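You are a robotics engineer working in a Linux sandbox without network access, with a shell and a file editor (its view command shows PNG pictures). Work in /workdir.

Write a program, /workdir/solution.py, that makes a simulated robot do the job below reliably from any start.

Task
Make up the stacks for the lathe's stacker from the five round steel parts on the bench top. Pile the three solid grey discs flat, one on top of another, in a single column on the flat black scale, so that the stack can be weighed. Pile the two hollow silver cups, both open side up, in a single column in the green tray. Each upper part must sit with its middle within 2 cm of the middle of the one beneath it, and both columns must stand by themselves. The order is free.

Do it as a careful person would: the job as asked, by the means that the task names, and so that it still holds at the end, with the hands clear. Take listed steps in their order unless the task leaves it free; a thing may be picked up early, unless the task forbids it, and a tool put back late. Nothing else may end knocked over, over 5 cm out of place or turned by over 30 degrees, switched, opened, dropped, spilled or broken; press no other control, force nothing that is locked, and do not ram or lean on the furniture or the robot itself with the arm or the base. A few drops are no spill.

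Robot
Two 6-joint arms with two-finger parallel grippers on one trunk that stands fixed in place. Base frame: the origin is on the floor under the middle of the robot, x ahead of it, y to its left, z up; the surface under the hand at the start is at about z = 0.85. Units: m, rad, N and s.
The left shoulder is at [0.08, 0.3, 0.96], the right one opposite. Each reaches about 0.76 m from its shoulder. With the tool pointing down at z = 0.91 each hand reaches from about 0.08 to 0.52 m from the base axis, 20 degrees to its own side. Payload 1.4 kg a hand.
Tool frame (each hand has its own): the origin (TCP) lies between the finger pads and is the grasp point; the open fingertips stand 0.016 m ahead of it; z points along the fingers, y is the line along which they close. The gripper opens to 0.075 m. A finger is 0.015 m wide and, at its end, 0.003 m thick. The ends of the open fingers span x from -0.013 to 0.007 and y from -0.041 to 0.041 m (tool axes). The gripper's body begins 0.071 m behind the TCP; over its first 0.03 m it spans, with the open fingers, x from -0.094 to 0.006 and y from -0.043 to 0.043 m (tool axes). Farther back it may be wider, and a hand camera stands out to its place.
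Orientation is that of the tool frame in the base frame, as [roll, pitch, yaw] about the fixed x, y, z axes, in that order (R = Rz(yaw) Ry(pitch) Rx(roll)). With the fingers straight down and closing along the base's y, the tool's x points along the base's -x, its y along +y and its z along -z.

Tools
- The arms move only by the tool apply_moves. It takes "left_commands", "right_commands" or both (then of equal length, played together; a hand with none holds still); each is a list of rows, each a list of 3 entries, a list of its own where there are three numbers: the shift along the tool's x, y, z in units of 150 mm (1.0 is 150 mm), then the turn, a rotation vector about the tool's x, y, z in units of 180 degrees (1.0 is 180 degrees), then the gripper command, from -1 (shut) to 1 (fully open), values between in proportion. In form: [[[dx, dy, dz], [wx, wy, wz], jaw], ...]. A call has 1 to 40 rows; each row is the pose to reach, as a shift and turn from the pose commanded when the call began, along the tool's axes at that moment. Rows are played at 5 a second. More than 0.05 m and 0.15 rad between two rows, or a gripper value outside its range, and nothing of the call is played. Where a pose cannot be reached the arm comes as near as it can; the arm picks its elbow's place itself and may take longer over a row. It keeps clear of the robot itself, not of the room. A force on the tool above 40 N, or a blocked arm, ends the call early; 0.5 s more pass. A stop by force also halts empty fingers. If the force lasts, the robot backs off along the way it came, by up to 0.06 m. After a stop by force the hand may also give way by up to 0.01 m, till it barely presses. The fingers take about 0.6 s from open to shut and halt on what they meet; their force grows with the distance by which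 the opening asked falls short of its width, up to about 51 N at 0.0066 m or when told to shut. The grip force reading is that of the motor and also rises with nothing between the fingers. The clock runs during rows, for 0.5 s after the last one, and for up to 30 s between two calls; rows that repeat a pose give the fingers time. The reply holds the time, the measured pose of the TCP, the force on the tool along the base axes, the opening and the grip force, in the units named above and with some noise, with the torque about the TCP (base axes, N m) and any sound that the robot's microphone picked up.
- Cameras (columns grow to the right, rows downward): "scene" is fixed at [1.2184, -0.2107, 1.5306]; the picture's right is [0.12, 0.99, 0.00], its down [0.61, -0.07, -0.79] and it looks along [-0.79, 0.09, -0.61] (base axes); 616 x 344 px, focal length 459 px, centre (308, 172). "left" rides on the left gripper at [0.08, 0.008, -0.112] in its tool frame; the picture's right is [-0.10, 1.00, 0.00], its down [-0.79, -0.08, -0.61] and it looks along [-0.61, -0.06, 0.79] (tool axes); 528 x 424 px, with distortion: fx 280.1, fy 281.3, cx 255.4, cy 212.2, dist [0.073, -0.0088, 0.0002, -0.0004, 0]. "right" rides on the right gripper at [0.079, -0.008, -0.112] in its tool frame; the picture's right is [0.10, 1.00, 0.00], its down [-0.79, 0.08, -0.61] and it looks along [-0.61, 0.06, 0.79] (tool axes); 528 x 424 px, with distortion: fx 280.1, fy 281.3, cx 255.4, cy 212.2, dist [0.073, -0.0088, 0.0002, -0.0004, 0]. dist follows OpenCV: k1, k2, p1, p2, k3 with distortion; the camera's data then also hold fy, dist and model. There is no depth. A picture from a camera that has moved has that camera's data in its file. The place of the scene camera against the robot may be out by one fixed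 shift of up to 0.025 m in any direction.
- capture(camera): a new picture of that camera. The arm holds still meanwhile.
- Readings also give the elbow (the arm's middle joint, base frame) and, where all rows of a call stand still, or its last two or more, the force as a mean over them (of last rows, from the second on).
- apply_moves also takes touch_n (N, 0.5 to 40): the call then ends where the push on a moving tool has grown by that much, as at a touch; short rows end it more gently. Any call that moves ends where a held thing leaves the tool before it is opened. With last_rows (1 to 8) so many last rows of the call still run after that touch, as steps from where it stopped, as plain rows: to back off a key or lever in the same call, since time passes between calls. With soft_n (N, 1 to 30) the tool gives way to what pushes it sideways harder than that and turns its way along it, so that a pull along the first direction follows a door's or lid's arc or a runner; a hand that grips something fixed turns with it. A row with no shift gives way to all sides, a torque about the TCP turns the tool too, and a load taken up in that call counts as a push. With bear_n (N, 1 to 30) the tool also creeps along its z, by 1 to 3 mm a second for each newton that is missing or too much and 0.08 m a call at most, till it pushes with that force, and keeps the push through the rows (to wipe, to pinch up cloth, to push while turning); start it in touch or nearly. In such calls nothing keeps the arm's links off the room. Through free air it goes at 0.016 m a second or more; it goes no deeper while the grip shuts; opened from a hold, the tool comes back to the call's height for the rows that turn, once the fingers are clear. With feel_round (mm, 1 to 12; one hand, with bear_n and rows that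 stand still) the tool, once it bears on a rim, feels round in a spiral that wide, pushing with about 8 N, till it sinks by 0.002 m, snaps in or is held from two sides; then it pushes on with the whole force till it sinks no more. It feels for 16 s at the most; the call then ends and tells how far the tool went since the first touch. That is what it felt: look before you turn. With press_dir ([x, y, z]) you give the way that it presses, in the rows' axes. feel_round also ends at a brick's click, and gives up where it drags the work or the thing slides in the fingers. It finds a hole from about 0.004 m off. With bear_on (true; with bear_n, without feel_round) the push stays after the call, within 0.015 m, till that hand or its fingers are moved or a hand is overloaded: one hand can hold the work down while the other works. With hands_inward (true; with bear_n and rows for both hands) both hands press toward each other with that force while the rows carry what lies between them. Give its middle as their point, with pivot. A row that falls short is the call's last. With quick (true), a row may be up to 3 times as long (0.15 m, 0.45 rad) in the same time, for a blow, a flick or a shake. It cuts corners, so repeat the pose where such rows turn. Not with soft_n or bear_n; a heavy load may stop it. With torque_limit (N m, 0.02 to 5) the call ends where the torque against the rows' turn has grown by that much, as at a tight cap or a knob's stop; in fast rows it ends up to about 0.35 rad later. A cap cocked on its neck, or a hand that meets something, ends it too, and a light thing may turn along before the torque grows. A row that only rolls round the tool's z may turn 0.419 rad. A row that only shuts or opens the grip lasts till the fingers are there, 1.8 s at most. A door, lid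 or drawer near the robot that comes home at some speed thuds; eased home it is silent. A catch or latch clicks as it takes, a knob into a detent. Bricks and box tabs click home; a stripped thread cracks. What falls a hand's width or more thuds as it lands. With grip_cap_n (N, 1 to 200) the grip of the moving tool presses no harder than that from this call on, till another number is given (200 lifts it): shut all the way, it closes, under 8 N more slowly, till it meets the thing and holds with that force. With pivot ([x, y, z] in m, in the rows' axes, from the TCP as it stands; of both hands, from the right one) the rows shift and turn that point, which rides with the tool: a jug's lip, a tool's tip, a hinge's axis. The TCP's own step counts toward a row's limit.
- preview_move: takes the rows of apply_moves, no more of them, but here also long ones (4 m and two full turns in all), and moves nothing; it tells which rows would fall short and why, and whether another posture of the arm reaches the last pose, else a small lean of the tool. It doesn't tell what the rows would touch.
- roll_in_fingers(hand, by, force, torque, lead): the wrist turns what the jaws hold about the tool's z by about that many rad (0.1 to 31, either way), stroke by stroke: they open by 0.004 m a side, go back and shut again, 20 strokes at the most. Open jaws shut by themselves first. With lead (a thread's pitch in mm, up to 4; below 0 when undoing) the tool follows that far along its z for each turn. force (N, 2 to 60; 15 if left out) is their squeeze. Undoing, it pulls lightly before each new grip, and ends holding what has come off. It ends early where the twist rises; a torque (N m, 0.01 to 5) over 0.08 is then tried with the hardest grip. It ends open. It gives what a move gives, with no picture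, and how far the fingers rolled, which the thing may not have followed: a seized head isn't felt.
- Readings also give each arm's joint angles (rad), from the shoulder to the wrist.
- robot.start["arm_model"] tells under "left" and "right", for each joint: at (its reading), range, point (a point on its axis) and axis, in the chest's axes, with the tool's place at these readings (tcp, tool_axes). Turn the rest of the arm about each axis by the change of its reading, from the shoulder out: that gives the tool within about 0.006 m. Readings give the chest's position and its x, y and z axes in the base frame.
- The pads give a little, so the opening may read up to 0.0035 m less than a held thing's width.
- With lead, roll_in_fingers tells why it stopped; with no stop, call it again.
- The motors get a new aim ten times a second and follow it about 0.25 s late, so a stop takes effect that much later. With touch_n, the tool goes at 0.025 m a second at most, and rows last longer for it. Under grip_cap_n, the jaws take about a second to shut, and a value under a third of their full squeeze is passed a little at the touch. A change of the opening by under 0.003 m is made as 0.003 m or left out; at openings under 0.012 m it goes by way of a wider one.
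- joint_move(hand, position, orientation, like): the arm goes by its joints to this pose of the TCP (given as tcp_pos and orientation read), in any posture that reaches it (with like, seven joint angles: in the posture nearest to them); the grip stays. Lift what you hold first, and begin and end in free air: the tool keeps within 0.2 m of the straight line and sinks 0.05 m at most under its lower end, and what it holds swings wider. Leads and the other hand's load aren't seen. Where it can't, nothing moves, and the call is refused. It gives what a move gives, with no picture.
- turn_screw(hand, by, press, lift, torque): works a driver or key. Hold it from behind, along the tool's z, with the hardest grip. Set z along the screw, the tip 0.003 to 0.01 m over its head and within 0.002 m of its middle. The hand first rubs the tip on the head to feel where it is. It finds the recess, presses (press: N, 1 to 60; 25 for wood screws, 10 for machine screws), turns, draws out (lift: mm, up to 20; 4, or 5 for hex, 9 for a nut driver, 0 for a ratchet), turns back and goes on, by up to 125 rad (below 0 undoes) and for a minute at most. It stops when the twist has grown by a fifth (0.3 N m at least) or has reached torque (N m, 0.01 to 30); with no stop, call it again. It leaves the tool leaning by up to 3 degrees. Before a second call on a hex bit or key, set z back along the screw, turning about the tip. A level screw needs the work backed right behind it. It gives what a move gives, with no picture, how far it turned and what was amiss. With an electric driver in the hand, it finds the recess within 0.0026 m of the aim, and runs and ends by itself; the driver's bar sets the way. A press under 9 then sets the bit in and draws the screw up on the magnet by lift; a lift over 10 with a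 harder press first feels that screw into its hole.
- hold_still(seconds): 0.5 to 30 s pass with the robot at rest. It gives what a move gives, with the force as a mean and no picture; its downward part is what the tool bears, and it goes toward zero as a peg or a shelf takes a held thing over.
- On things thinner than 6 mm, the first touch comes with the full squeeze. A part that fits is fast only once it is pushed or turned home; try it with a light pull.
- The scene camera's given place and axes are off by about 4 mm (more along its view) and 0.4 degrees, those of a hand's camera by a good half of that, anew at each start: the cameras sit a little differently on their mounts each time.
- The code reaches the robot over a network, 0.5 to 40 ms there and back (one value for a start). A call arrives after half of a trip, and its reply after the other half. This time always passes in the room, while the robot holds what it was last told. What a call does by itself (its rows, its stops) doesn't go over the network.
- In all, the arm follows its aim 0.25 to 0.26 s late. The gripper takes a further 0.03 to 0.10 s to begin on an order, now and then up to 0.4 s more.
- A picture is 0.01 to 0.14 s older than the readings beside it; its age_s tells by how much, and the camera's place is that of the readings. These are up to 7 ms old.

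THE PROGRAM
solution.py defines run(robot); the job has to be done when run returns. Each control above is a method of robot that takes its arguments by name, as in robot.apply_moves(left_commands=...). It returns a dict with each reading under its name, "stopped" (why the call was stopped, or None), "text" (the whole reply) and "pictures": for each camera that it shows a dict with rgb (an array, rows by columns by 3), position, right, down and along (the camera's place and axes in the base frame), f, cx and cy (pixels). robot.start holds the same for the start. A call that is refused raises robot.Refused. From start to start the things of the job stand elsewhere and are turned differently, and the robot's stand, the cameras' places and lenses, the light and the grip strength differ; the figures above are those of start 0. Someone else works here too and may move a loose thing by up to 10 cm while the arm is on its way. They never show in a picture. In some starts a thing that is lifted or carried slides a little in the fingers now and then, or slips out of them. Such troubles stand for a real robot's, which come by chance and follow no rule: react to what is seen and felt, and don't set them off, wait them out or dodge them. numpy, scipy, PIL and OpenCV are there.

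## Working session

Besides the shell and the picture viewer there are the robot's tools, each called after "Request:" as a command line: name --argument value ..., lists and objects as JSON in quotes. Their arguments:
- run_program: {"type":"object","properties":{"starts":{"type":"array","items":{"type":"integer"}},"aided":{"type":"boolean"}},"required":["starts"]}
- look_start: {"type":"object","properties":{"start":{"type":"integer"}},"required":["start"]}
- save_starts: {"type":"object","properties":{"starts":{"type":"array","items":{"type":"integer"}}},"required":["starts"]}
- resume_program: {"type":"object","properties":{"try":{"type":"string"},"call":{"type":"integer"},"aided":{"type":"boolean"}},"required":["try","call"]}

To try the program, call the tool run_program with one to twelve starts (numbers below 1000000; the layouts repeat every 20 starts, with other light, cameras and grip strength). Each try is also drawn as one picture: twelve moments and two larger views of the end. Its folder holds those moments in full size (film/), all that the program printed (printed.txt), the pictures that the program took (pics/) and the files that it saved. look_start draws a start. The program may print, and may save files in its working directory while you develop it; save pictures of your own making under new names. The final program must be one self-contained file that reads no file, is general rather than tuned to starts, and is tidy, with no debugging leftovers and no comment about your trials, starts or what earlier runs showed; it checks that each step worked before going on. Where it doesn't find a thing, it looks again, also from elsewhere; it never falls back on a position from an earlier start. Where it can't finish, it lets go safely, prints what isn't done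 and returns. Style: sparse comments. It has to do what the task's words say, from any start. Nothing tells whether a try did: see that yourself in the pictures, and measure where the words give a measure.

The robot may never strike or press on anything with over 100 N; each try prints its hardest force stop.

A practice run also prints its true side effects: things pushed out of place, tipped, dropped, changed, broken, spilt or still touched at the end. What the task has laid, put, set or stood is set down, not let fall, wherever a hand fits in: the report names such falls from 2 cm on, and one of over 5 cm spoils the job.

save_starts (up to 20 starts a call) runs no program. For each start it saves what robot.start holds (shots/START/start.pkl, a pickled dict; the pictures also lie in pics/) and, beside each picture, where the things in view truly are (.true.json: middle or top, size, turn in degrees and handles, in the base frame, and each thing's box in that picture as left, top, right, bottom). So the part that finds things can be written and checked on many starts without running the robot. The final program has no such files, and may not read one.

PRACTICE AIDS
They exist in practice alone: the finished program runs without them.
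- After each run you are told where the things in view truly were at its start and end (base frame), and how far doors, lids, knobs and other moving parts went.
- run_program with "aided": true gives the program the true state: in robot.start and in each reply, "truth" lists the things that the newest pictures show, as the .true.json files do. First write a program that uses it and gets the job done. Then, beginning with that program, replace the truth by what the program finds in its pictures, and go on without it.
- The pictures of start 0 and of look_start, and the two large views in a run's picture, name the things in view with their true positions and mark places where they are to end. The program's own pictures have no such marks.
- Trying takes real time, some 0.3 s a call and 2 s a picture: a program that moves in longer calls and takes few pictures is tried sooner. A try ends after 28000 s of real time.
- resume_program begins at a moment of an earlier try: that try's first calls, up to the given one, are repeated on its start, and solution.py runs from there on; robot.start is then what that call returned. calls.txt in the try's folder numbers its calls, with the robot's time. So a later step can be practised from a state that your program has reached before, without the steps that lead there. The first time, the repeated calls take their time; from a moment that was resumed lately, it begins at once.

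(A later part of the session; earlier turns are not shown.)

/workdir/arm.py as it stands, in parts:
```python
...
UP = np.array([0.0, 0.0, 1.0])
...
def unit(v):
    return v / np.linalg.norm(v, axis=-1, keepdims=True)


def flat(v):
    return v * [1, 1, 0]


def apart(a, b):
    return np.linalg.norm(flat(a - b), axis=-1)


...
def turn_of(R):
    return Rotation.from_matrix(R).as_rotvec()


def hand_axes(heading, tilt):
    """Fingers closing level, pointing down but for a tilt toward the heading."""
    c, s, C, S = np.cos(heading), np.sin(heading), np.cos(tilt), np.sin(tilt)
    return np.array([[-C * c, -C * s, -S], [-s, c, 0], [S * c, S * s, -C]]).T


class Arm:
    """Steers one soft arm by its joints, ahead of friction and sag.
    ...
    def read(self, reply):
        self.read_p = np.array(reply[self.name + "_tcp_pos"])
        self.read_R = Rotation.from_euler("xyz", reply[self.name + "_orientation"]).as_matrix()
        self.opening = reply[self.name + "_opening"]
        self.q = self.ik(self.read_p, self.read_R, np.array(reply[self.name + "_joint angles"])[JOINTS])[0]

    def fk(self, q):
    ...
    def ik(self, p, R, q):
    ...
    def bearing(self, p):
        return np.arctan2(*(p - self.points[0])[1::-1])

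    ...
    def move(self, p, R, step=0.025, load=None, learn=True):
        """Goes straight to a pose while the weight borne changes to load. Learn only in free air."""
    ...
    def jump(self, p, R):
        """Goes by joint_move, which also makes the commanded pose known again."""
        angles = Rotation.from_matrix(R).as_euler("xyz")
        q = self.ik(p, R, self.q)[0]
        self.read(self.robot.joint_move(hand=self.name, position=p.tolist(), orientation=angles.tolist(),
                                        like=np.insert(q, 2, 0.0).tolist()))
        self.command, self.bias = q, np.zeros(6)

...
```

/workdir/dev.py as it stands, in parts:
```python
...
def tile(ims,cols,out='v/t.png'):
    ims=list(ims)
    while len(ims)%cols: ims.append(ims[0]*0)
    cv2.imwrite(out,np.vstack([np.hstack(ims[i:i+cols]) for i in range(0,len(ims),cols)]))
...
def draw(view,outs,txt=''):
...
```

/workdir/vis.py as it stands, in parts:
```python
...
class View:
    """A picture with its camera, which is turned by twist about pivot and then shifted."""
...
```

View /workdir/runs/006_start20/film.png

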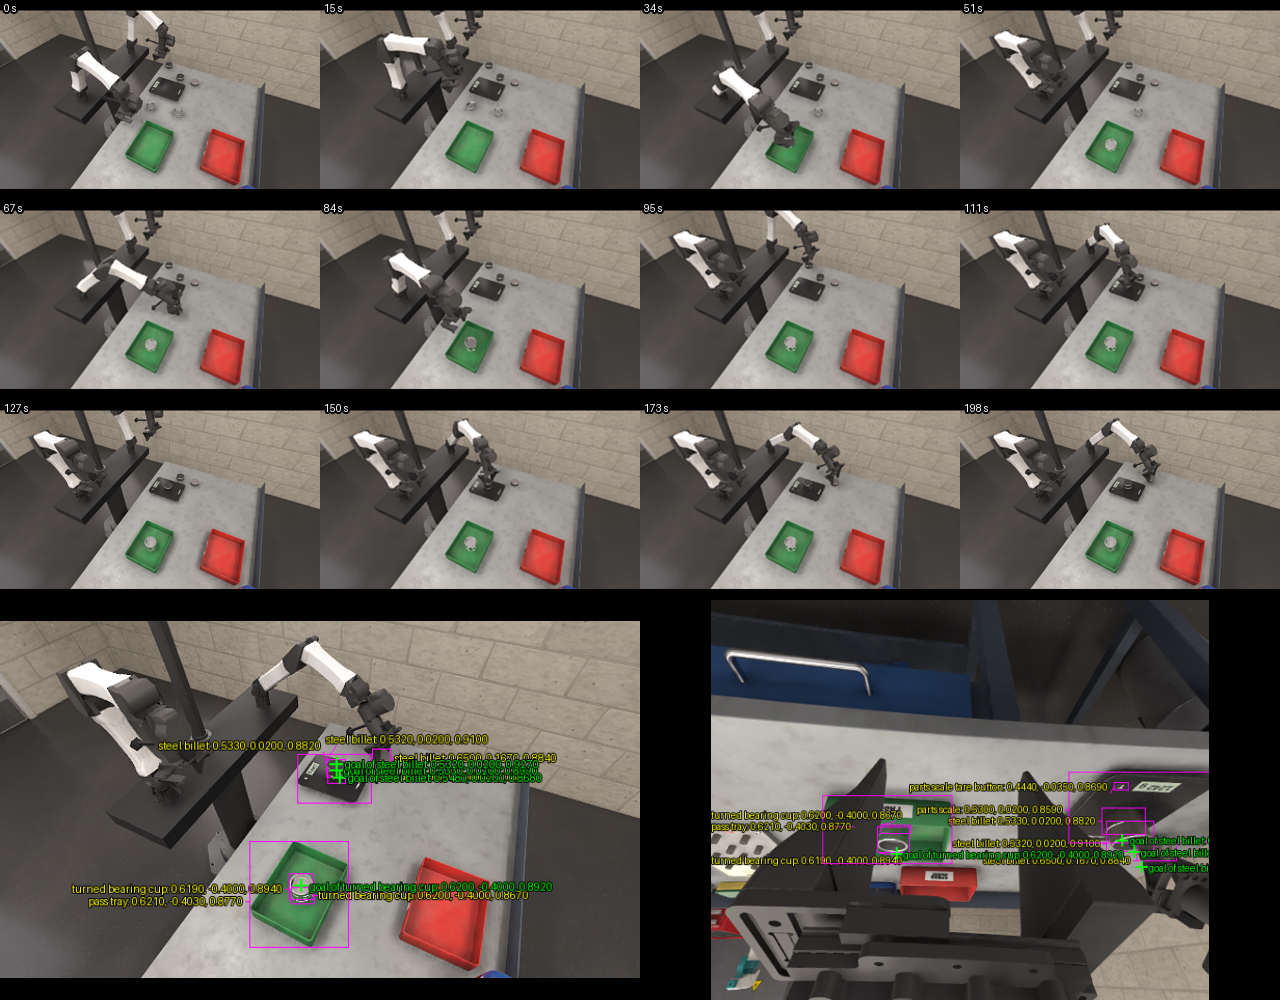

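```bash
cd /workdir && tail -5 runs/006_start20/calls.txt | cut -c1-900; ls runs/006_start20 runs/006_start20/pics | tail -12; cat >> dev.py <<'E'
def pic(run,n):
    st,L=pickle.load(open(f'runs/{run}/log.pkl','rb'))
    for m,cam,last,r in L:
        if m==n: return r['pictures'][cam],last,r.get('truth')
E
python - <<'E'
from dev import *
tile([draw(View(pic('006_start20',n)[0]),[],str(n)) for n in (9,11,126,128,131,140)],3)
E
grep -n "load 6.1" runs/006_start20/trace.txt runs/006_start23/trace.txt | cut -c1-150 | tail -42
```

```text
140 190.4 s capture
141 192.5 s apply_moves
142 194.3 s apply_moves
143 196.1 s apply_moves
144 198.2 s apply_moves
150_left.json
150_left.png
152_left.json
152_left.png
155_left.json
155_left.png
160_left.json
160_left.png
163_left.json
163_left.png
165_left.json
165_left.png
runs/006_start20/trace.txt:91:     mv l [0.439, 0.258, 0.887] err [-1.0, 0.0, -1.0] rot 0 load 6.1 q2 2.03
runs/006_start20/trace.txt:92:     mv l [0.438, 0.258, 0.94] err [-2.0, 2.0, 1.0] rot 0 load 6.1 q2 1.89
runs/006_start20/trace.txt:93:     mv l [0.538, 0.023, 0.94] err [-2.0, -1.0, -2.0] rot 1 load 6.1 q2 0.76
runs/006_start20/trace.txt:99:     mv l [0.505, 0.008, 0.94] err [3.0, -1.0, 1.0] rot 0 load 6.1 q2 0.96
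runs/006_start20/trace.txt:105:     mv l [0.528, 0.008, 0.94] err [1.0, 0.0, 1.0] rot 0 load 6.1 q2 0.77
runs/006_start20/trace.txt:111:     mv l [0.529, 0.01, 0.906] err [-2.0, -1.0, -8.0] rot 1 load 6.1 q2 0.96
runs/006_start20/trace.txt:112:     mv l [0.529, 0.01, 0.906] err [-1.0, -0.0, 3.0] rot 0 load 6.1 q2 0.94
runs/006_start20/trace.txt:113:     mv l [0.529, 0.01, 0.906] err [1.0, 2.0, 1.0] rot 0 load 6.1 q2 0.94
runs/006_start20/trace.txt:114:     mv l [0.529, 0.01, 0.893] err [1.0, -1.0, 2.0] rot 0 load 6.1 q2 0.98
runs/006_start20/trace.txt:138:     mv l [0.57, 0.162, 0.891] err [-3.0, 1.0, -6.0] rot 1 load 6.1 q2 1.36
runs/006_start20/trace.txt:139:     mv l [0.568, 0.163, 0.944] err [0.0, 0.0, -1.0] rot 0 load 6.1 q2 1.18
runs/006_start20/trace.txt:140:     mv l [0.556, 0.117, 0.959] err [-0.0, -1.0, 2.0] rot 0 load 6.1 q2 1.09
runs/006_start20/trace.txt:141:     mv l [0.527, 0.011, 0.959] err [-1.0, -2.0, 4.0] rot 1 load 6.1 q2 0.91
runs/006_start20/trace.txt:147:     mv l [0.528, 0.01, 0.943] err [0.0, 2.0, -4.0] rot 1 load 6.1 q2 0.99
runs/006_start20/trace.txt:148:     mv l [0.528, 0.01, 0.943] err [1.0, -1.0, 4.0] rot 0 load 6.1 q2 0.97
runs/006_start20/trace.txt:149:     mv l [0.528, 0.01, 0.943] err [0.0, 1.0, -3.0] rot 0 load 6.1 q2 0.99
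runs/006_start20/trace.txt:150:     mv l [0.528, 0.01, 0.93] err [1.0, -0.0, -3.0] rot 0 load 6.1 q2 1.04
runs/006_start20/trace.txt:192:     mv l [0.68, 0.153, 0.886] err [-2.0, 0.0, -6.0] rot 1 load 6.1 q2 1.27
runs/006_start23/trace.txt:105:     mv l [0.441, 0.271, 0.886] err [-1.0, -1.0, -1.0] rot 0 load 6.1 q2 1.90
runs/006_start23/trace.txt:106:     mv l [0.441, 0.27, 0.922] err [-0.0, 1.0, 0.0] rot 0 load 6.1 q2 1.81
runs/006_start23/trace.txt:107:     mv l [0.532, 0.116, 0.924] err [1.0, -1.0, -1.0] rot 1 load 6.1 q2 1.02
runs/006_start23/trace.txt:113:     mv l [0.533, 0.116, 0.905] err [-1.0, 0.0, -3.0] rot 0 load 6.1 q2 1.10
runs/006_start23/trace.txt:114:     mv l [0.533, 0.116, 0.905] err [0.0, 1.0, 1.0] rot 0 load 6.1 q2 1.08
runs/006_start23/trace.txt:115:     mv l [0.533, 0.116, 0.892] err [0.0, -1.0, 2.0] rot 0 load 6.1 q2 1.12
runs/006_start23/trace.txt:138:     mv l [0.48, 0.365, 0.888] err [-2.0, 0.0, 1.0] rot 0 load 6.1 q2 1.76
runs/006_start23/trace.txt:139:     mv l [0.479, 0.365, 0.924] err [-3.0, -1.0, -0.0] rot 0 load 6.1 q2 1.69
runs/006_start23/trace.txt:140:     mv l [0.507, 0.218, 0.956] err [-1.0, -3.0, 1.0] rot 0 load 6.1 q2 1.40
runs/006_start23/trace.txt:141:     mv l [0.529, 0.11, 0.956] err [-1.0, 2.0, 3.0] rot 0 load 6.1 q2 1.04
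runs/006_start23/trace.txt:147:     mv l [0.533, 0.115, 0.944] err [1.0, 1.0, 2.0] rot 0 load 6.1 q2 1.06
runs/006_start23/trace.txt:148:     mv l [0.533, 0.115, 0.931] err [-1.0, -2.0, -2.0] rot 0 load 6.1 q2 1.14
runs/006_start23/trace.txt:170:     mv l [0.634, 0.329, 0.888] err [-7.0, 0.0, -5.0] rot 1 load 6.1 q2 1.04
runs/006_start23/trace.txt:171:     mv l [0.627, 0.329, 0.915] err [-6.0, -1.0, -6.0] rot 1 load 6.1 q2 0.97
runs/006_start23/trace.txt:172:     mv l [0.567, 0.21, 0.986] err [-1.0, -0.0, 4.0] rot 1 load 6.1 q2 1.10
runs/006_start23/trace.txt:173:     mv l [0.522, 0.111, 0.986] err [0.0, -0.0, 0.0] rot 0 load 6.1 q2 1.23
runs/006_start23/trace.txt:179:     mv l [0.528, 0.115, 0.965] err [3.0, 2.0, 6.0] rot 1 load 6.1 q2 1.28
runs/006_start23/trace.txt:180:     mv l [0.528, 0.115, 0.965] err [-0.0, -1.0, -1.0] rot 0 load 6.1 q2 1.31
runs/006_start23/trace.txt:181:     mv l [0.528, 0.115, 0.952] err [-0.0, 1.0, -2.0] rot 0 load 6.1 q2 1.35
```

View /workdir/v/t.png

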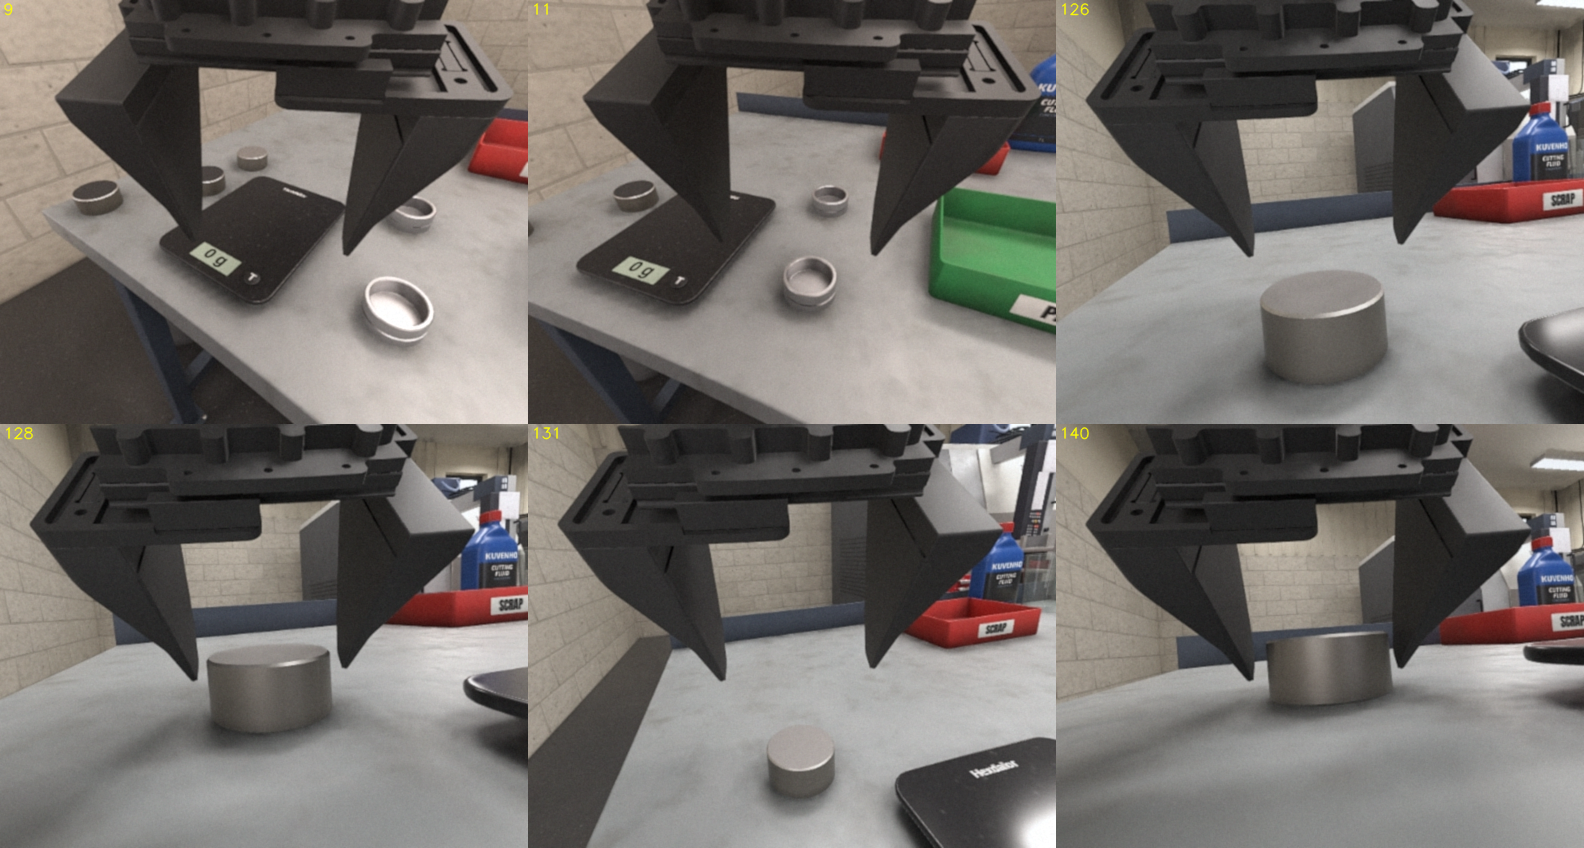

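```bash
cd /workdir && cat arm.py > solution.py && cat >> solution.py <<'E'

def run(robot):
    class W:
        start=dict(robot.start)
        def apply_moves(s,**k):
            r=robot.apply_moves(**k); s.r=r; return r
    import pickle
    w=W()
    if 'arm_model' not in w.start: print(list(w.start)); return
    a=Arm(w,'left'); a.jaw=-1.
    def rep(tag):
        p,R,_=a.fk(a.command); print(tag,np.round(a.p,3),'cmd-meas',np.round((p-a.p)*1000),'rot',np.round(np.degrees(np.linalg.norm(turn_of(R.T@a.R))),1),'dq',np.round(a.command-a.q,3),'q2',round(a.command[2],2),w.r['left_ft_force'],w.r['time'])
    a.move(a.p+.015*UP,a.R,.005,6.1,learn=False); rep('lift')
    p0,R0=a.p.copy(),a.R.copy()
    try:
        for step in(.008,.014,.02,.03,.04):
            a.move(p0+.05*UP,R0,step,learn=False); rep(f'up {step}')
            a.move(p0,R0,.01,learn=False); rep('down')
        for extra in (.02,.04):
            a.bias[:]=0
            a.move(p0+.05*UP,R0,.02,load=6.1+extra*50,learn=False); rep(f'extra {extra}')
    except Trouble as t: print(t); print(w.r['text'])
E
```

```text
(no output)
```

Request:
resume_program --try "006_start20" --call 141 --aided true

```text
start 20: the program ran to its end; ended at 204 s after 6 calls; force stops 0; side effects: billet a9 is still touched; picture: runs/007_start20/film.png
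truly, at the start (base frame, m): steel billet middle [0.572, 0.166, 0.864], turned -173.0 degrees; parts scale pan top [0.548, 0.02, 0.868], turned -90.0 degrees; steel billet middle [0.686, 0.159, 0.864], turned -104.0 degrees; steel billet middle [0.439, 0.261, 0.864], turned -125.0 degrees; turned bearing cup middle [0.499, -0.168, 0.863], turned 110.0 degrees; pass tray top [0.621, -0.403, 0.854], turned -91.0 degrees; turned bearing cup middle [0.673, -0.139, 0.863], turned 62.0 degrees; pass tray middle [0.621, -0.403, 0.877], turned -91.0 degrees; left bench drawer middle [0.582, -0.524, 0.713], slid to 0.0 (shut 0.0, open 0.38); parts scale middle [0.53, 0.02, 0.859], turned -90.0 degrees
truly, at the end (base frame, m): steel billet middle [0.533, 0.02, 0.882], turned -151.0 degrees; parts scale pan top [0.548, 0.02, 0.868], turned -90.0 degrees; steel billet middle [0.532, 0.02, 0.91], turned 170.0 degrees; steel billet middle [0.659, 0.164, 0.868], turned -105.0 degrees; turned bearing cup middle [0.62, -0.4, 0.867], turned 99.0 degrees; turned bearing cup middle [0.619, -0.4, 0.894], turned 36.0 degrees; parts scale middle [0.53, 0.02, 0.859], turned -90.0 degrees; parts scale tare button middle [0.444, -0.035, 0.869], slid to -0.0 (shut 0.0, open 0.002); pass tray middle [0.621, -0.403, 0.877], turned -91.0 degrees
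truly, parts that move: left bench drawer slides from 0 (shut) to 380 (open) mm: 0 at the start, 0 to 0 on the way, 0 at the end; parts scale tare button slides from 0 (shut) to 2 (open) mm: -0 at the start, -0 to -0 on the way, -0 at the end
lift [0.679 0.153 0.895] cmd-meas [23. -5. 79.] rot 11.4 dq [-0.001 -0.069 -0.042 -0.088 -0.003  0.   ] q2 1.23 [-4.6, 1.2, -7.6] 194.3
up 0.008 [0.676 0.156 0.928] cmd-meas [21. -6. 89.] rot 12.2 dq [ 0.001 -0.075 -0.065 -0.073 -0.004 -0.   ] q2 1.12 [-7.8, 1.7, -9.1] 196.4
down [0.679 0.151 0.891] cmd-meas [20. -6. 55.] rot 9.3 dq [ 0.004 -0.045 -0.02  -0.098  0.005 -0.003] q2 1.25 [5.3, -1.0, -3.3] 198.2
up 0.014 [0.679 0.152 0.932] cmd-meas [18. -3. 85.] rot 11.9 dq [ 0.001 -0.084 -0.036 -0.086  0.009 -0.001] q2 1.12 [-7.1, 2.3, -9.3] 199.9
down [0.68  0.155 0.89 ] cmd-meas [21. -4. 56.] rot 9.1 dq [ 0.001 -0.043 -0.029 -0.087  0.008 -0.002] q2 1.25 [2.0, -0.8, -2.6] 201.7
stopped in row 4 (left hand): the arm was blocked; the commanded pose is now the measured one
time: 203.5
left_tcp_pos: [0.6565, 0.1575, 0.8931]
left_orientation: [3.134, 0.854, 2.904]
left_ft_force: [0.1, -0.1, -5.3]
left_ft_torque: [-0.07, -0.2, 0.01]
left_opening: 0.0595
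left_grip_force: 50.9
left_joint angles: [0.236, 0.829, 0.0, 1.199, 0.26, 1.578, 0.0]
left_elbow: [0.2691, 0.2499, 1.1381]
right_tcp_pos: [0.2398, -0.3205, 1.0397]
right_orientation: [-3.14, 0.251, 3.138]
right_ft_force: [0.1, 0.0, 0.0]
right_ft_torque: [0.02, 0.01, 0.03]
right_opening: 0.0749
right_grip_force: 0.0
right_joint angles: [-0.11, -0.374, 0.0, 1.871, 1.393, 1.546, -0.103]
right_elbow: [-0.016, -0.2921, 1.2059]
left joints allow a turn about the tool's z of: [2.094, -2.094]
chest position: [-0.0, 0.0001, 0.96]
chest axes: [[1.0, 0.0, -0.0002], [0.0, 1.0, 0.0], [0.0002, 0.0, 1.0]]
stops so far: 1
stopped in row 4 (left hand): the arm was blocked; the commanded pose is now the measured one
```

```bash
cd /workdir && cat arm.py > solution.py && cat >> solution.py <<'E'

def run(robot):
    class W:
        start=dict(robot.start)
        def apply_moves(s,**k):
            r=robot.apply_moves(**k); s.r=r; return r
    w=W()
    a=Arm(w,'left'); a.jaw=-1.
    def rep(tag):
        p,R,_=a.fk(a.command); print(tag,np.round(a.p,3),'r',round(apart(a.p,a.points[0]),3),'gap',round(np.linalg.norm(p-a.p)*1000),'rot',np.round(np.degrees(np.linalg.norm(turn_of(R.T@a.R))),1),'dq',np.round(a.command-a.q,3)[1:4],'q2',round(a.command[2],2))
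    a.move(a.p+.015*UP,a.R,.005,6.1,learn=False); rep('lift')
    p0,R0=a.p.copy(),a.R.copy(); out=unit(flat(a.p-a.points[0]))
    try:
        for d in(0,.02,.035,.05,.06):
            a.move(p0+d*out,R0,.006,learn=False); rep(f'out {d}')
            a.move(p0+d*out+.03*UP,R0,.004,learn=False); rep('  up')
            a.move(p0+d*out,R0,.006,learn=False)
            a.move(p0+(d-.02)*out+.03*UP,R0,.005,learn=False); rep('  up and in')
    except Trouble as t: print(t)
E
```

```text
(no output)
```

Request:
resume_program --try "006_start20" --call 141 --aided true

```text
start 20: the program ran to its end; ended at 198 s after 3 calls; force stops 0; side effects: billet a9 is still touched; picture: runs/008_start20/film.png
truly, at the start (base frame, m): steel billet middle [0.572, 0.166, 0.864], turned -173.0 degrees; parts scale pan top [0.548, 0.02, 0.868], turned -90.0 degrees; steel billet middle [0.686, 0.159, 0.864], turned -104.0 degrees; steel billet middle [0.439, 0.261, 0.864], turned -125.0 degrees; turned bearing cup middle [0.499, -0.168, 0.863], turned 110.0 degrees; pass tray top [0.621, -0.403, 0.854], turned -91.0 degrees; turned bearing cup middle [0.673, -0.139, 0.863], turned 62.0 degrees; pass tray middle [0.621, -0.403, 0.877], turned -91.0 degrees; left bench drawer middle [0.582, -0.524, 0.713], slid to 0.0 (shut 0.0, open 0.38); parts scale middle [0.53, 0.02, 0.859], turned -90.0 degrees
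truly, at the end (base frame, m): steel billet middle [0.533, 0.02, 0.882], turned -151.0 degrees; parts scale pan top [0.548, 0.02, 0.868], turned -90.0 degrees; steel billet middle [0.532, 0.02, 0.91], turned 170.0 degrees; steel billet middle [0.67, 0.162, 0.864], turned -106.0 degrees; turned bearing cup middle [0.62, -0.4, 0.867], turned 99.0 degrees; turned bearing cup middle [0.619, -0.4, 0.894], turned 36.0 degrees; parts scale middle [0.53, 0.02, 0.859], turned -90.0 degrees; parts scale tare button middle [0.444, -0.035, 0.869], slid to -0.0 (shut 0.0, open 0.002); pass tray middle [0.621, -0.403, 0.877], turned -91.0 degrees
truly, parts that move: left bench drawer slides from 0 (shut) to 380 (open) mm: 0 at the start, 0 to 0 on the way, 0 at the end; parts scale tare button slides from 0 (shut) to 2 (open) mm: -0 at the start, -0 to -0 on the way, -0 at the end
lift [0.679 0.153 0.895] r 0.636 gap 82 rot 11.4 dq [-0.069 -0.042 -0.088] q2 1.23
out 0 [0.679 0.153 0.896] r 0.636 gap 82 rot 11.4 dq [-0.069 -0.041 -0.089] q2 1.23
stopped in row 9 (left hand): the arm was blocked; the commanded pose is now the measured one
```

```bash
cd /workdir && cat > /tmp/g2.py <<'E'
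import sys; sys.path.insert(0,'/workdir')
from dev import *
for run in ['005_start5','005_start2','005_start3']:
    st,L=pickle.load(open(f'runs/{run}/log.pkl','rb'))
    class Rb: start=st
    a=Arm(Rb,'left')
    for tag,h,s,r in L:
        if tag=='play' and h=='left' and s['load']>5:
            p,R,_=a.fk(s['c']); p2,R2,_=a.fk(s['q']); g=np.linalg.norm(p-p2)
            if g>.062: print(run,p2.round(3),'r',apart(p2,a.points[0]).round(3),'gap',round(g*1000),((p-p2)*1000).round(),'rot',np.degrees(np.linalg.norm(turn_of(R.T@R2))).round(1),(s['c']-s['q'])[1:4].round(3),'moved',(s['q']-s['q0'])[1:4].round(2),r['left_ft_force'])
E
python /tmp/g2.py; grep -i -n "block\|falls short\|short" runs/00*/printed.txt | head
```

```text
005_start5 [0.712 0.146 0.891] r 0.67 gap 76 [24. -3. 72.] rot 10.9 [-0.052 -0.047 -0.091] moved [-0.01 -0.05  0.08] [-11.5, 1.1, -8.2]
005_start5 [0.674 0.152 0.983] r 0.631 gap 74 [15. -4. 72.] rot 10.9 [-0.065 -0.035 -0.09 ] moved [-0.24  0.08  0.16] [10.8, -2.0, -4.4]
005_start5 [0.533 0.026 0.986] r 0.547 gap 62 [15. -9. 60.] rot 10.4 [-0.056 -0.026 -0.099] moved [-0.4   0.64 -0.26] [6.9, -3.2, -4.6]
runs/002_start0/printed.txt:43:right hand out of reach, approached as far as the arm can: row 7 (row 7: joint 4 at its end (1 is at the shoulder); short by 0.006 m and 0.0 rad)
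runs/002_start0/printed.txt:287:left hand out of reach, approached as far as the arm can: row 8 (row 8: joint 4 at its end (1 is at the shoulder); short by 0.008 m and 0.0 rad)
runs/002_start0/printed.txt:345:left hand would fall short: row 7 (row 7: the arm is stretched; short by 0.006 m and 0.0 rad; no clear posture reaches the last pose from here; it does with the tool turned by [-0.052, -0.262, 0.0] rad about the base axes)
runs/002_start0/printed.txt:438:right hand would fall short: row 6, 7 (row 6: the arm is stretched; short by 0.012 m and 0.0 rad; no clear posture reaches the last pose from here; it does with the tool turned by [0.367, -0.297, 0.244] rad about the base axes)
runs/006_start20/printed.txt:2:#143 t=196.1 STOP stopped in row 4 (left hand): the arm was blocked; the commanded pose is now the measured one
runs/006_start20/printed.txt:3:Trying again: stopped in row 4 (left hand): the arm was blocked; the commanded pose is now the measured one
runs/006_start20/printed.txt:4:#144 t=198.2 STOP stopped in row 5 (left hand): the arm was blocked; the commanded pose is now the measured one
runs/006_start20/printed.txt:6:<run_path>.Trouble: stopped in row 4 (left hand): the arm was blocked; the commanded pose is now the measured one
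runs/006_start20/printed.txt:9:<run_path>.Trouble: stopped in row 5 (left hand): the arm was blocked; the commanded pose is now the measured one
runs/007_start20/printed.txt:6:stopped in row 4 (left hand): the arm was blocked; the commanded pose is now the measured one
```

```bash
cd /workdir && cat arm.py > solution.py && cat >> solution.py <<'E'

def run(robot):
    for name,spot,tilt,step,rep in(('right',(.43,-.3),.2,.004,2),('left',(.69,.17),.85,.004,2),('left',(.69,.17),.85,.004,1),('left',(.69,.17),.85,.015,1),('right',(.43,-.3),.7,.004,1)):
        a=Arm(robot,name) if name not in globals() else globals()[name]; globals()[name]=a
        a.move(flat(a.p)+.95*UP,a.R,learn=False)
        p=np.r_[spot,.95]; R=hand_axes(a.bearing(p),tilt)
        a.move(p,R,learn=False); a.jump(p,R)
        z=.95; hist=[]
        for i in range(70):
            d=.03 if i<3 else step; z-=d
            r=robot.apply_moves(**{name+'_commands':[[(R.T@(-d*UP)/.15).tolist(),[0,0,0],1.]]*rep}); a.read(r)
            c=np.r_[spot,z]; qc=a.ik(c,R,a.q)[0]
            hist.append((round(np.linalg.norm(c-a.p)*1000),(qc-a.q)[1:4].round(3).tolist(),round(np.degrees(np.linalg.norm(turn_of(R.T@a.R))),1),r[name+'_ft_force'][2]))
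            if r['stopped']: break
        print(name,step,rep,r['stopped'],hist[-3:])
        a.command=a.q.copy()
E
```

```text
(no output)
```

Request:
run_program --starts '[2]' --aided true

```text
start 2: the program ran to its end; ended at 110 s after 124 calls; force stops 2, the hardest at 44 N; side effects: none; picture: runs/009_start2/film.png
truly, at the start (base frame, m): steel billet middle [0.408, 0.165, 0.864], turned 88.0 degrees; parts scale pan top [0.548, 0.02, 0.868], turned -90.0 degrees; steel billet middle [0.647, 0.277, 0.864], turned 55.0 degrees; steel billet middle [0.412, 0.262, 0.864], turned -117.0 degrees; turned bearing cup middle [0.461, -0.14, 0.863], turned 31.0 degrees; pass tray top [0.645, -0.313, 0.854], turned 0.0 degrees; turned bearing cup middle [0.596, -0.139, 0.863], turned -157.0 degrees; pass tray middle [0.645, -0.313, 0.877], turned 0.0 degrees; left bench drawer middle [0.582, -0.524, 0.713], slid to 0.0 (shut 0.0, open 0.38); parts scale middle [0.53, 0.02, 0.859], turned -90.0 degrees
truly, at the end (base frame, m): steel billet middle [0.408, 0.165, 0.864], turned 88.0 degrees; parts scale pan top [0.548, 0.02, 0.868], turned -90.0 degrees; steel billet middle [0.647, 0.277, 0.864], turned 55.0 degrees; steel billet middle [0.412, 0.262, 0.864], turned -117.0 degrees; turned bearing cup middle [0.461, -0.14, 0.863], turned 31.0 degrees; pass tray top [0.645, -0.313, 0.854], turned 0.0 degrees; turned bearing cup middle [0.596, -0.139, 0.863], turned -157.0 degrees; pass tray middle [0.645, -0.313, 0.877], turned 0.0 degrees; parts scale middle [0.53, 0.02, 0.859], turned -90.0 degrees; left bench drawer middle [0.582, -0.524, 0.713], slid to 0.0 (shut 0.0, open 0.38)
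truly, parts that move: left bench drawer slides from 0 (shut) to 380 (open) mm: 0 at the start, 0 to 0 on the way, 0 at the end
right 0.004 2 stopped in row 2 (right hand): the force on the tool passed its limit at 40 N (the readings are from after the stop); the commanded pose is now the measured one [(67, [0.147, 0.074, -0.191], np.float64(2.1), 35.3), (70, [0.155, 0.075, -0.203], np.float64(2.0), 37.7), (83, [0.184, 0.089, -0.276], np.float64(1.7), 7.0)]
left 0.004 2 stopped in row 2 (left hand): the arm was blocked (hand on something outside); the commanded pose is now the measured one [(103, [0.167, 0.043, -0.128], np.float64(4.8), 27.0), (107, [0.174, 0.044, -0.136], np.float64(4.8), 27.8), (115, [0.191, 0.051, -0.168], np.float64(4.4), 1.4)]
left 0.004 1 stopped in row 1 (left hand): the arm was blocked (hand on something outside); the commanded pose is now the measured one [(107, [0.174, 0.045, -0.137], np.float64(4.7), 28.5), (110, [0.182, 0.043, -0.143], np.float64(4.7), 28.7), (119, [0.199, 0.053, -0.179], np.float64(4.3), 0.9)]
left 0.015 1 stopped in row 1 (left hand): the arm was blocked (hand on something outside); the commanded pose is now the measured one [(86, [0.135, 0.034, -0.085], np.float64(4.9), 20.4), (100, [0.163, 0.038, -0.12], np.float64(4.8), 26.4), (119, [0.2, 0.051, -0.176], np.float64(4.4), 3.2)]
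right 0.004 1 stopped in row 1 (right hand): the force on the tool passed its limit at 44 N (the readings are from after the stop); the commanded pose is now the measured one [(28, [0.086, 0.031, -0.103], np.float64(1.0), 25.6), (31, [0.099, 0.035, -0.117], np.float64(1.1), 30.1), (41, [0.131, 0.046, -0.156], np.float64(1.3), 4.3)]
```

```bash
cd /workdir && cat arm.py > solution.py && cat >> solution.py <<'E'

def run(robot):
    a=Arm(robot,'left'); a.jaw=-1.
    def rep(tag):
        p,R,_=a.fk(a.command); print(tag,np.round(a.p,3),'r',round(apart(a.p,a.points[0]),3),'gap',round(np.linalg.norm(p-a.p)*1000),'rot',np.round(np.degrees(np.linalg.norm(turn_of(R.T@a.R))),1),'dq',np.round(a.command-a.q,3)[1:4],'q2',round(a.command[2],2))
    p0,R0=a.p.copy(),a.R.copy(); out=unit(flat(a.p-a.points[0]))
    try:
        a.move(p0+.015*UP-.01*out,a.R,.005,6.1,learn=False); rep('lift')
        a.move(p0+.05*UP-.1*out,R0,.01,learn=False); rep('in')
        a.move(p0+.13*UP-.16*out,R0,.01,learn=False); rep('in')
        a.jump(p0+.17*UP-.15*out,R0); rep('jump')
        for d in(-.1,-.06,-.03,0,.02,.04):
            a.move(p0+d*out+.03*UP,R0,.01); rep(f'out {d}')
            a.move(p0+(d-.02)*out+.06*UP,R0,.008,learn=False); rep('  up and in')
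            a.move(p0+d*out+.03*UP,R0,.008,learn=False)
            a.move(p0+d*out+.06*UP,R0,.008,learn=False); rep('  up')
    except Trouble as t: print(t)
E
```

```text
(no output)
```

Request:
resume_program --try "006_start20" --call 141 --aided true

```text
start 20: the program ran to its end; ended at 224 s after 16 calls; force stops 0; side effects: billet a9 is still touched; picture: runs/010_start20/film.png
truly, at the start (base frame, m): steel billet middle [0.572, 0.166, 0.864], turned -173.0 degrees; parts scale pan top [0.548, 0.02, 0.868], turned -90.0 degrees; steel billet middle [0.686, 0.159, 0.864], turned -104.0 degrees; steel billet middle [0.439, 0.261, 0.864], turned -125.0 degrees; turned bearing cup middle [0.499, -0.168, 0.863], turned 110.0 degrees; pass tray top [0.621, -0.403, 0.854], turned -91.0 degrees; turned bearing cup middle [0.673, -0.139, 0.863], turned 62.0 degrees; pass tray middle [0.621, -0.403, 0.877], turned -91.0 degrees; left bench drawer middle [0.582, -0.524, 0.713], slid to 0.0 (shut 0.0, open 0.38); parts scale middle [0.53, 0.02, 0.859], turned -90.0 degrees
truly, at the end (base frame, m): steel billet middle [0.533, 0.02, 0.882], turned -151.0 degrees; parts scale pan top [0.548, 0.02, 0.868], turned -90.0 degrees; steel billet middle [0.532, 0.02, 0.91], turned 170.0 degrees; steel billet middle [0.633, 0.17, 0.876], turned -105.0 degrees; turned bearing cup middle [0.62, -0.4, 0.867], turned 99.0 degrees; turned bearing cup middle [0.619, -0.4, 0.894], turned 36.0 degrees; parts scale middle [0.53, 0.02, 0.859], turned -90.0 degrees; parts scale tare button middle [0.444, -0.035, 0.869], slid to -0.0 (shut 0.0, open 0.002); pass tray middle [0.621, -0.403, 0.877], turned -91.0 degrees
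truly, parts that move: left bench drawer slides from 0 (shut) to 380 (open) mm: 0 at the start, 0 to 0 on the way, 0 at the end; parts scale tare button slides from 0 (shut) to 2 (open) mm: -0 at the start, -0 to -0 on the way, -0 at the end
lift [0.672 0.155 0.893] r 0.629 gap 74 rot 9.6 dq [-0.078 -0.027 -0.062] q2 1.32
in [0.58  0.176 0.922] r 0.535 gap 72 rot 11.1 dq [-0.075 -0.029 -0.091] q2 1.79
in [0.524 0.19  1.01 ] r 0.477 gap 66 rot 10.9 dq [-0.059 -0.047 -0.085] q2 1.83
jump [0.516 0.192 1.019] r 0.469 gap 43 rot 7.6 dq [-0.018 -0.041 -0.074] q2 1.69
out -0.1 [0.582 0.177 0.915] r 0.536 gap 51 rot 9.4 dq [-0.03  -0.019 -0.115] q2 1.83
  up and in [0.564 0.18  0.946] r 0.518 gap 58 rot 9.9 dq [-0.058 -0.015 -0.1  ] q2 1.87
  up [0.584 0.178 0.946] r 0.538 gap 68 rot 10.7 dq [-0.055 -0.04  -0.093] q2 1.75
out -0.06 [0.621 0.167 0.918] r 0.577 gap 62 rot 10.6 dq [-0.029 -0.039 -0.116] q2 1.6
  up and in [0.603 0.172 0.944] r 0.558 gap 63 rot 10.0 dq [-0.057 -0.025 -0.092] q2 1.67
  up [0.622 0.167 0.944] r 0.578 gap 74 rot 11.0 dq [-0.058 -0.049 -0.085] q2 1.54
out -0.03 [0.652 0.16  0.921] r 0.608 gap 61 rot 10.0 dq [-0.025 -0.047 -0.103] q2 1.42
  up and in [0.634 0.164 0.943] r 0.59 gap 64 rot 9.8 dq [-0.067 -0.013 -0.091] q2 1.49
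stopped in row 6 (left hand): the arm was blocked; the commanded pose is now the measured one
```

```bash
cd /workdir && ls && cat build.py && cat arm.py
```

```text
arm.py
arm_old.py
build.py
collect.py
dev.py
job.py
kin.py
pics
runs
sheet.py
shots
solution.py
start0
tracing.py
v
vis.py
import re,sys
src=[open(f).read() for f in('arm.py','vis.py','job.py')]
body=[re.sub(r'^(from|import) .*\n','',s,flags=re.M).strip('\n') for s in src]
head='''"""Stacks the two cups in the green tray and the three discs on the scale."""
from dataclasses import dataclass

import cv2
import numpy as np
from scipy.spatial.transform import Rotation

'''
out=head+'\n\n\n'.join(body)+'\n'
if len(sys.argv)>1: out+=open('tracing.py').read()
open('solution.py','w').write(out)
import numpy as np
from scipy.spatial.transform import Rotation

UP = np.array([0.0, 0.0, 1.0])
JOINTS = [0, 1, 3, 4, 5, 6]
FRICTION = np.array([0.004, 0.012, 0.009, 0.008, 0.005, 0.005])
SOFTNESS = np.array([0.0, 1 / 80, 1 / 80, 1 / 12, 1 / 12, 1 / 12])


class Trouble(Exception):
    pass


def unit(v):
    return v / np.linalg.norm(v, axis=-1, keepdims=True)


def flat(v):
    return v * [1, 1, 0]


def apart(a, b):
    return np.linalg.norm(flat(a - b), axis=-1)


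def turn(v):
    return Rotation.from_rotvec(v).as_matrix()


def turn_of(R):
    return Rotation.from_matrix(R).as_rotvec()


def hand_axes(heading, tilt):
    """Fingers closing level, pointing down but for a tilt toward the heading."""
    c, s, C, S = np.cos(heading), np.sin(heading), np.cos(tilt), np.sin(tilt)
    return np.array([[-C * c, -C * s, -S], [-s, c, 0], [S * c, S * s, -C]]).T


class Arm:
    """Steers one soft arm by its joints, ahead of friction and sag.

    p and R are the tool's pose as read, put right by the offset and twist that the hand camera has shown.
    """

    def __init__(self, robot, name):
        self.robot, self.name = robot, name
        model, chest = robot.start["arm_model"][name], np.array(robot.start["chest position"])
        self.at = np.array(model["at"])[JOINTS]
        self.points = np.array(model["point"])[JOINTS] + chest
        self.axes = unit(np.array(model["axis"])[JOINTS])
        self.limits = np.array(model["range"])[JOINTS].T
        self.tcp = np.array(model["tcp"]) + chest
        self.tool = turn(turn_of(np.array(model["tool_axes"]).T))
        self.offset, self.twist = np.zeros(3), np.eye(3)
        self.jaw, self.load, self.bias = 1.0, 0.0, np.zeros(6)
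        self.read(robot.start)
        self.command = self.q.copy()

    @property
    def p(self):
        return self.read_p + self.offset

    @property
    def R(self):
        return self.read_R @ self.twist

    def read(self, reply):
        self.read_p = np.array(reply[self.name + "_tcp_pos"])
        self.read_R = Rotation.from_euler("xyz", reply[self.name + "_orientation"]).as_matrix()
        self.opening = reply[self.name + "_opening"]
        self.q = self.ik(self.read_p, self.read_R, np.array(reply[self.name + "_joint angles"])[JOINTS])[0]

    def fk(self, q):
        R, t, axes, points = np.eye(3), np.zeros(3), [], []
        for Q, axis, point in zip(turn(self.axes * (q - self.at)[:, None]), self.axes, self.points):
            axes.append(R @ axis)
            points.append(R @ point + t)
            t, R = t + R @ (point - Q @ point), R @ Q
        p = R @ self.tcp + t
        return p, R @ self.tool, np.vstack([np.cross(axes, p - np.array(points)).T, np.array(axes).T])

    def ik(self, p, R, q):
        q = np.array(q, float)
        weight = np.array([1, 1, 1, 0.1, 0.1, 0.1])
        for _ in range(20):
            at, axes, J = self.fk(q)
            e, J = np.r_[p - at, turn_of(R @ axes.T)] * weight, J * weight[:, None]
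            if np.abs(e).max() < 1e-5:
                break
            step = np.linalg.solve(J.T @ J + 1e-6 * np.eye(6), J.T @ e)
            q += step * min(1.0, 0.4 / np.abs(step).max())
            q[2] = max(q[2], 0.3)
        return q, np.abs(e).max() < 1e-3

    def bearing(self, p):
        return np.arctan2(*(p - self.points[0])[1::-1])

    def strain(self, p, R):
        """Zero for an easy pose; grows toward a straight elbow and the joints' limits."""
        q, reached = self.ik(p - self.offset, R @ self.twist.T, [0.0, 0.5, 1.2, 0.9, 1.57, 0.0])
        room = np.minimum(q - self.limits[0], self.limits[1] - q).min()
        if not reached or room < 0.02:
            return np.inf
        return (max(0.0, 0.85 - q[2]) / 0.15) ** 2 + (max(0.0, 0.15 - room) / 0.05) ** 2

    def sag(self, q, load):
        return -load * SOFTNESS * self.fk(q)[2][2]

    def play(self, commands):
        path = [self.command]
        for q in commands:
            (p, R, _), (at, axes, _) = self.fk(path[-1]), self.fk(q)
            pieces = int(max(np.linalg.norm(at - p) / 0.04, np.linalg.norm(turn_of(R.T @ axes)) / 0.12)) + 1
            path += list(np.linspace(path[-1], q, pieces + 1)[1:])
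        for first in range(1, len(path), 40):
            p, R, _ = self.fk(self.command)
            rows = [[(R.T @ (at - p) / 0.15).tolist(), (turn_of(R.T @ axes) / np.pi).tolist(), self.jaw]
                    for at, axes, _ in map(self.fk, path[first:first + 40])]
            reply = self.robot.apply_moves(**{self.name + "_commands": rows})
            self.read(reply)
            self.command = path[first + len(rows) - 1]
            if reply["stopped"]:
                self.command, self.bias = self.q.copy(), np.zeros(6)
                raise Trouble(reply["stopped"])

    def move(self, p, R, step=0.025, load=None, learn=True):
        """Goes straight to a pose while the weight borne changes to load. Learn only in free air."""
        load = self.load if load is None else load
        shift, spin = p - self.p, turn_of(R @ self.R.T)
        n = max(2, int(max(np.linalg.norm(shift) / step, np.linalg.norm(spin) / 0.09, abs(load - self.load) / 1.3)) + 1)
        q, commands = self.q, []
        lead = self.command - q + self.sag(q, self.load) + self.bias
        for t in np.arange(1, n + 1) / n:
            new = self.ik(self.read_p + t * shift, turn(t * spin) @ self.read_R, q)[0]
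            way = np.clip((new - q) / 0.001, -1, 1)
            lead += np.abs(way) * (np.sign(way) * FRICTION - lead)
            q = new
            command = q + lead - self.bias - self.sag(q, self.load + t * (load - self.load))
            commands.append(np.clip(command, self.limits[0] + 0.02, self.limits[1] - 0.02))
        before, self.load = self.q, load
        self.play(commands + commands[-1:])
        if learn:
            lag = self.q - self.command - self.sag(self.q, load) - self.bias
            sliding = (np.abs(self.q - before) > 0.004) & (np.abs(way) > 0.99)
            error = np.where(sliding, lag + lead, lag - np.clip(lag, -FRICTION, FRICTION))
            self.bias = np.clip(self.bias + 0.7 * error, -0.06, 0.06)

    def settle(self, p, R):
        for _ in range(3):
            self.move(p, R, 0.015)
            if np.abs(p - self.p).max() < 0.002:
                break

    def jump(self, p, R):
        """Goes by joint_move, which also makes the commanded pose known again."""
        angles = Rotation.from_matrix(R).as_euler("xyz")
        q = self.ik(p, R, self.q)[0]
        self.read(self.robot.joint_move(hand=self.name, position=p.tolist(), orientation=angles.tolist(),
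                                        like=np.insert(q, 2, 0.0).tolist()))
        self.command, self.bias = q, np.zeros(6)

    def grip(self, jaw):
        self.jaw = jaw
        self.play([self.command] * 6)

    def holds(self):
        return self.jaw < 0 and self.opening > 0.02
```

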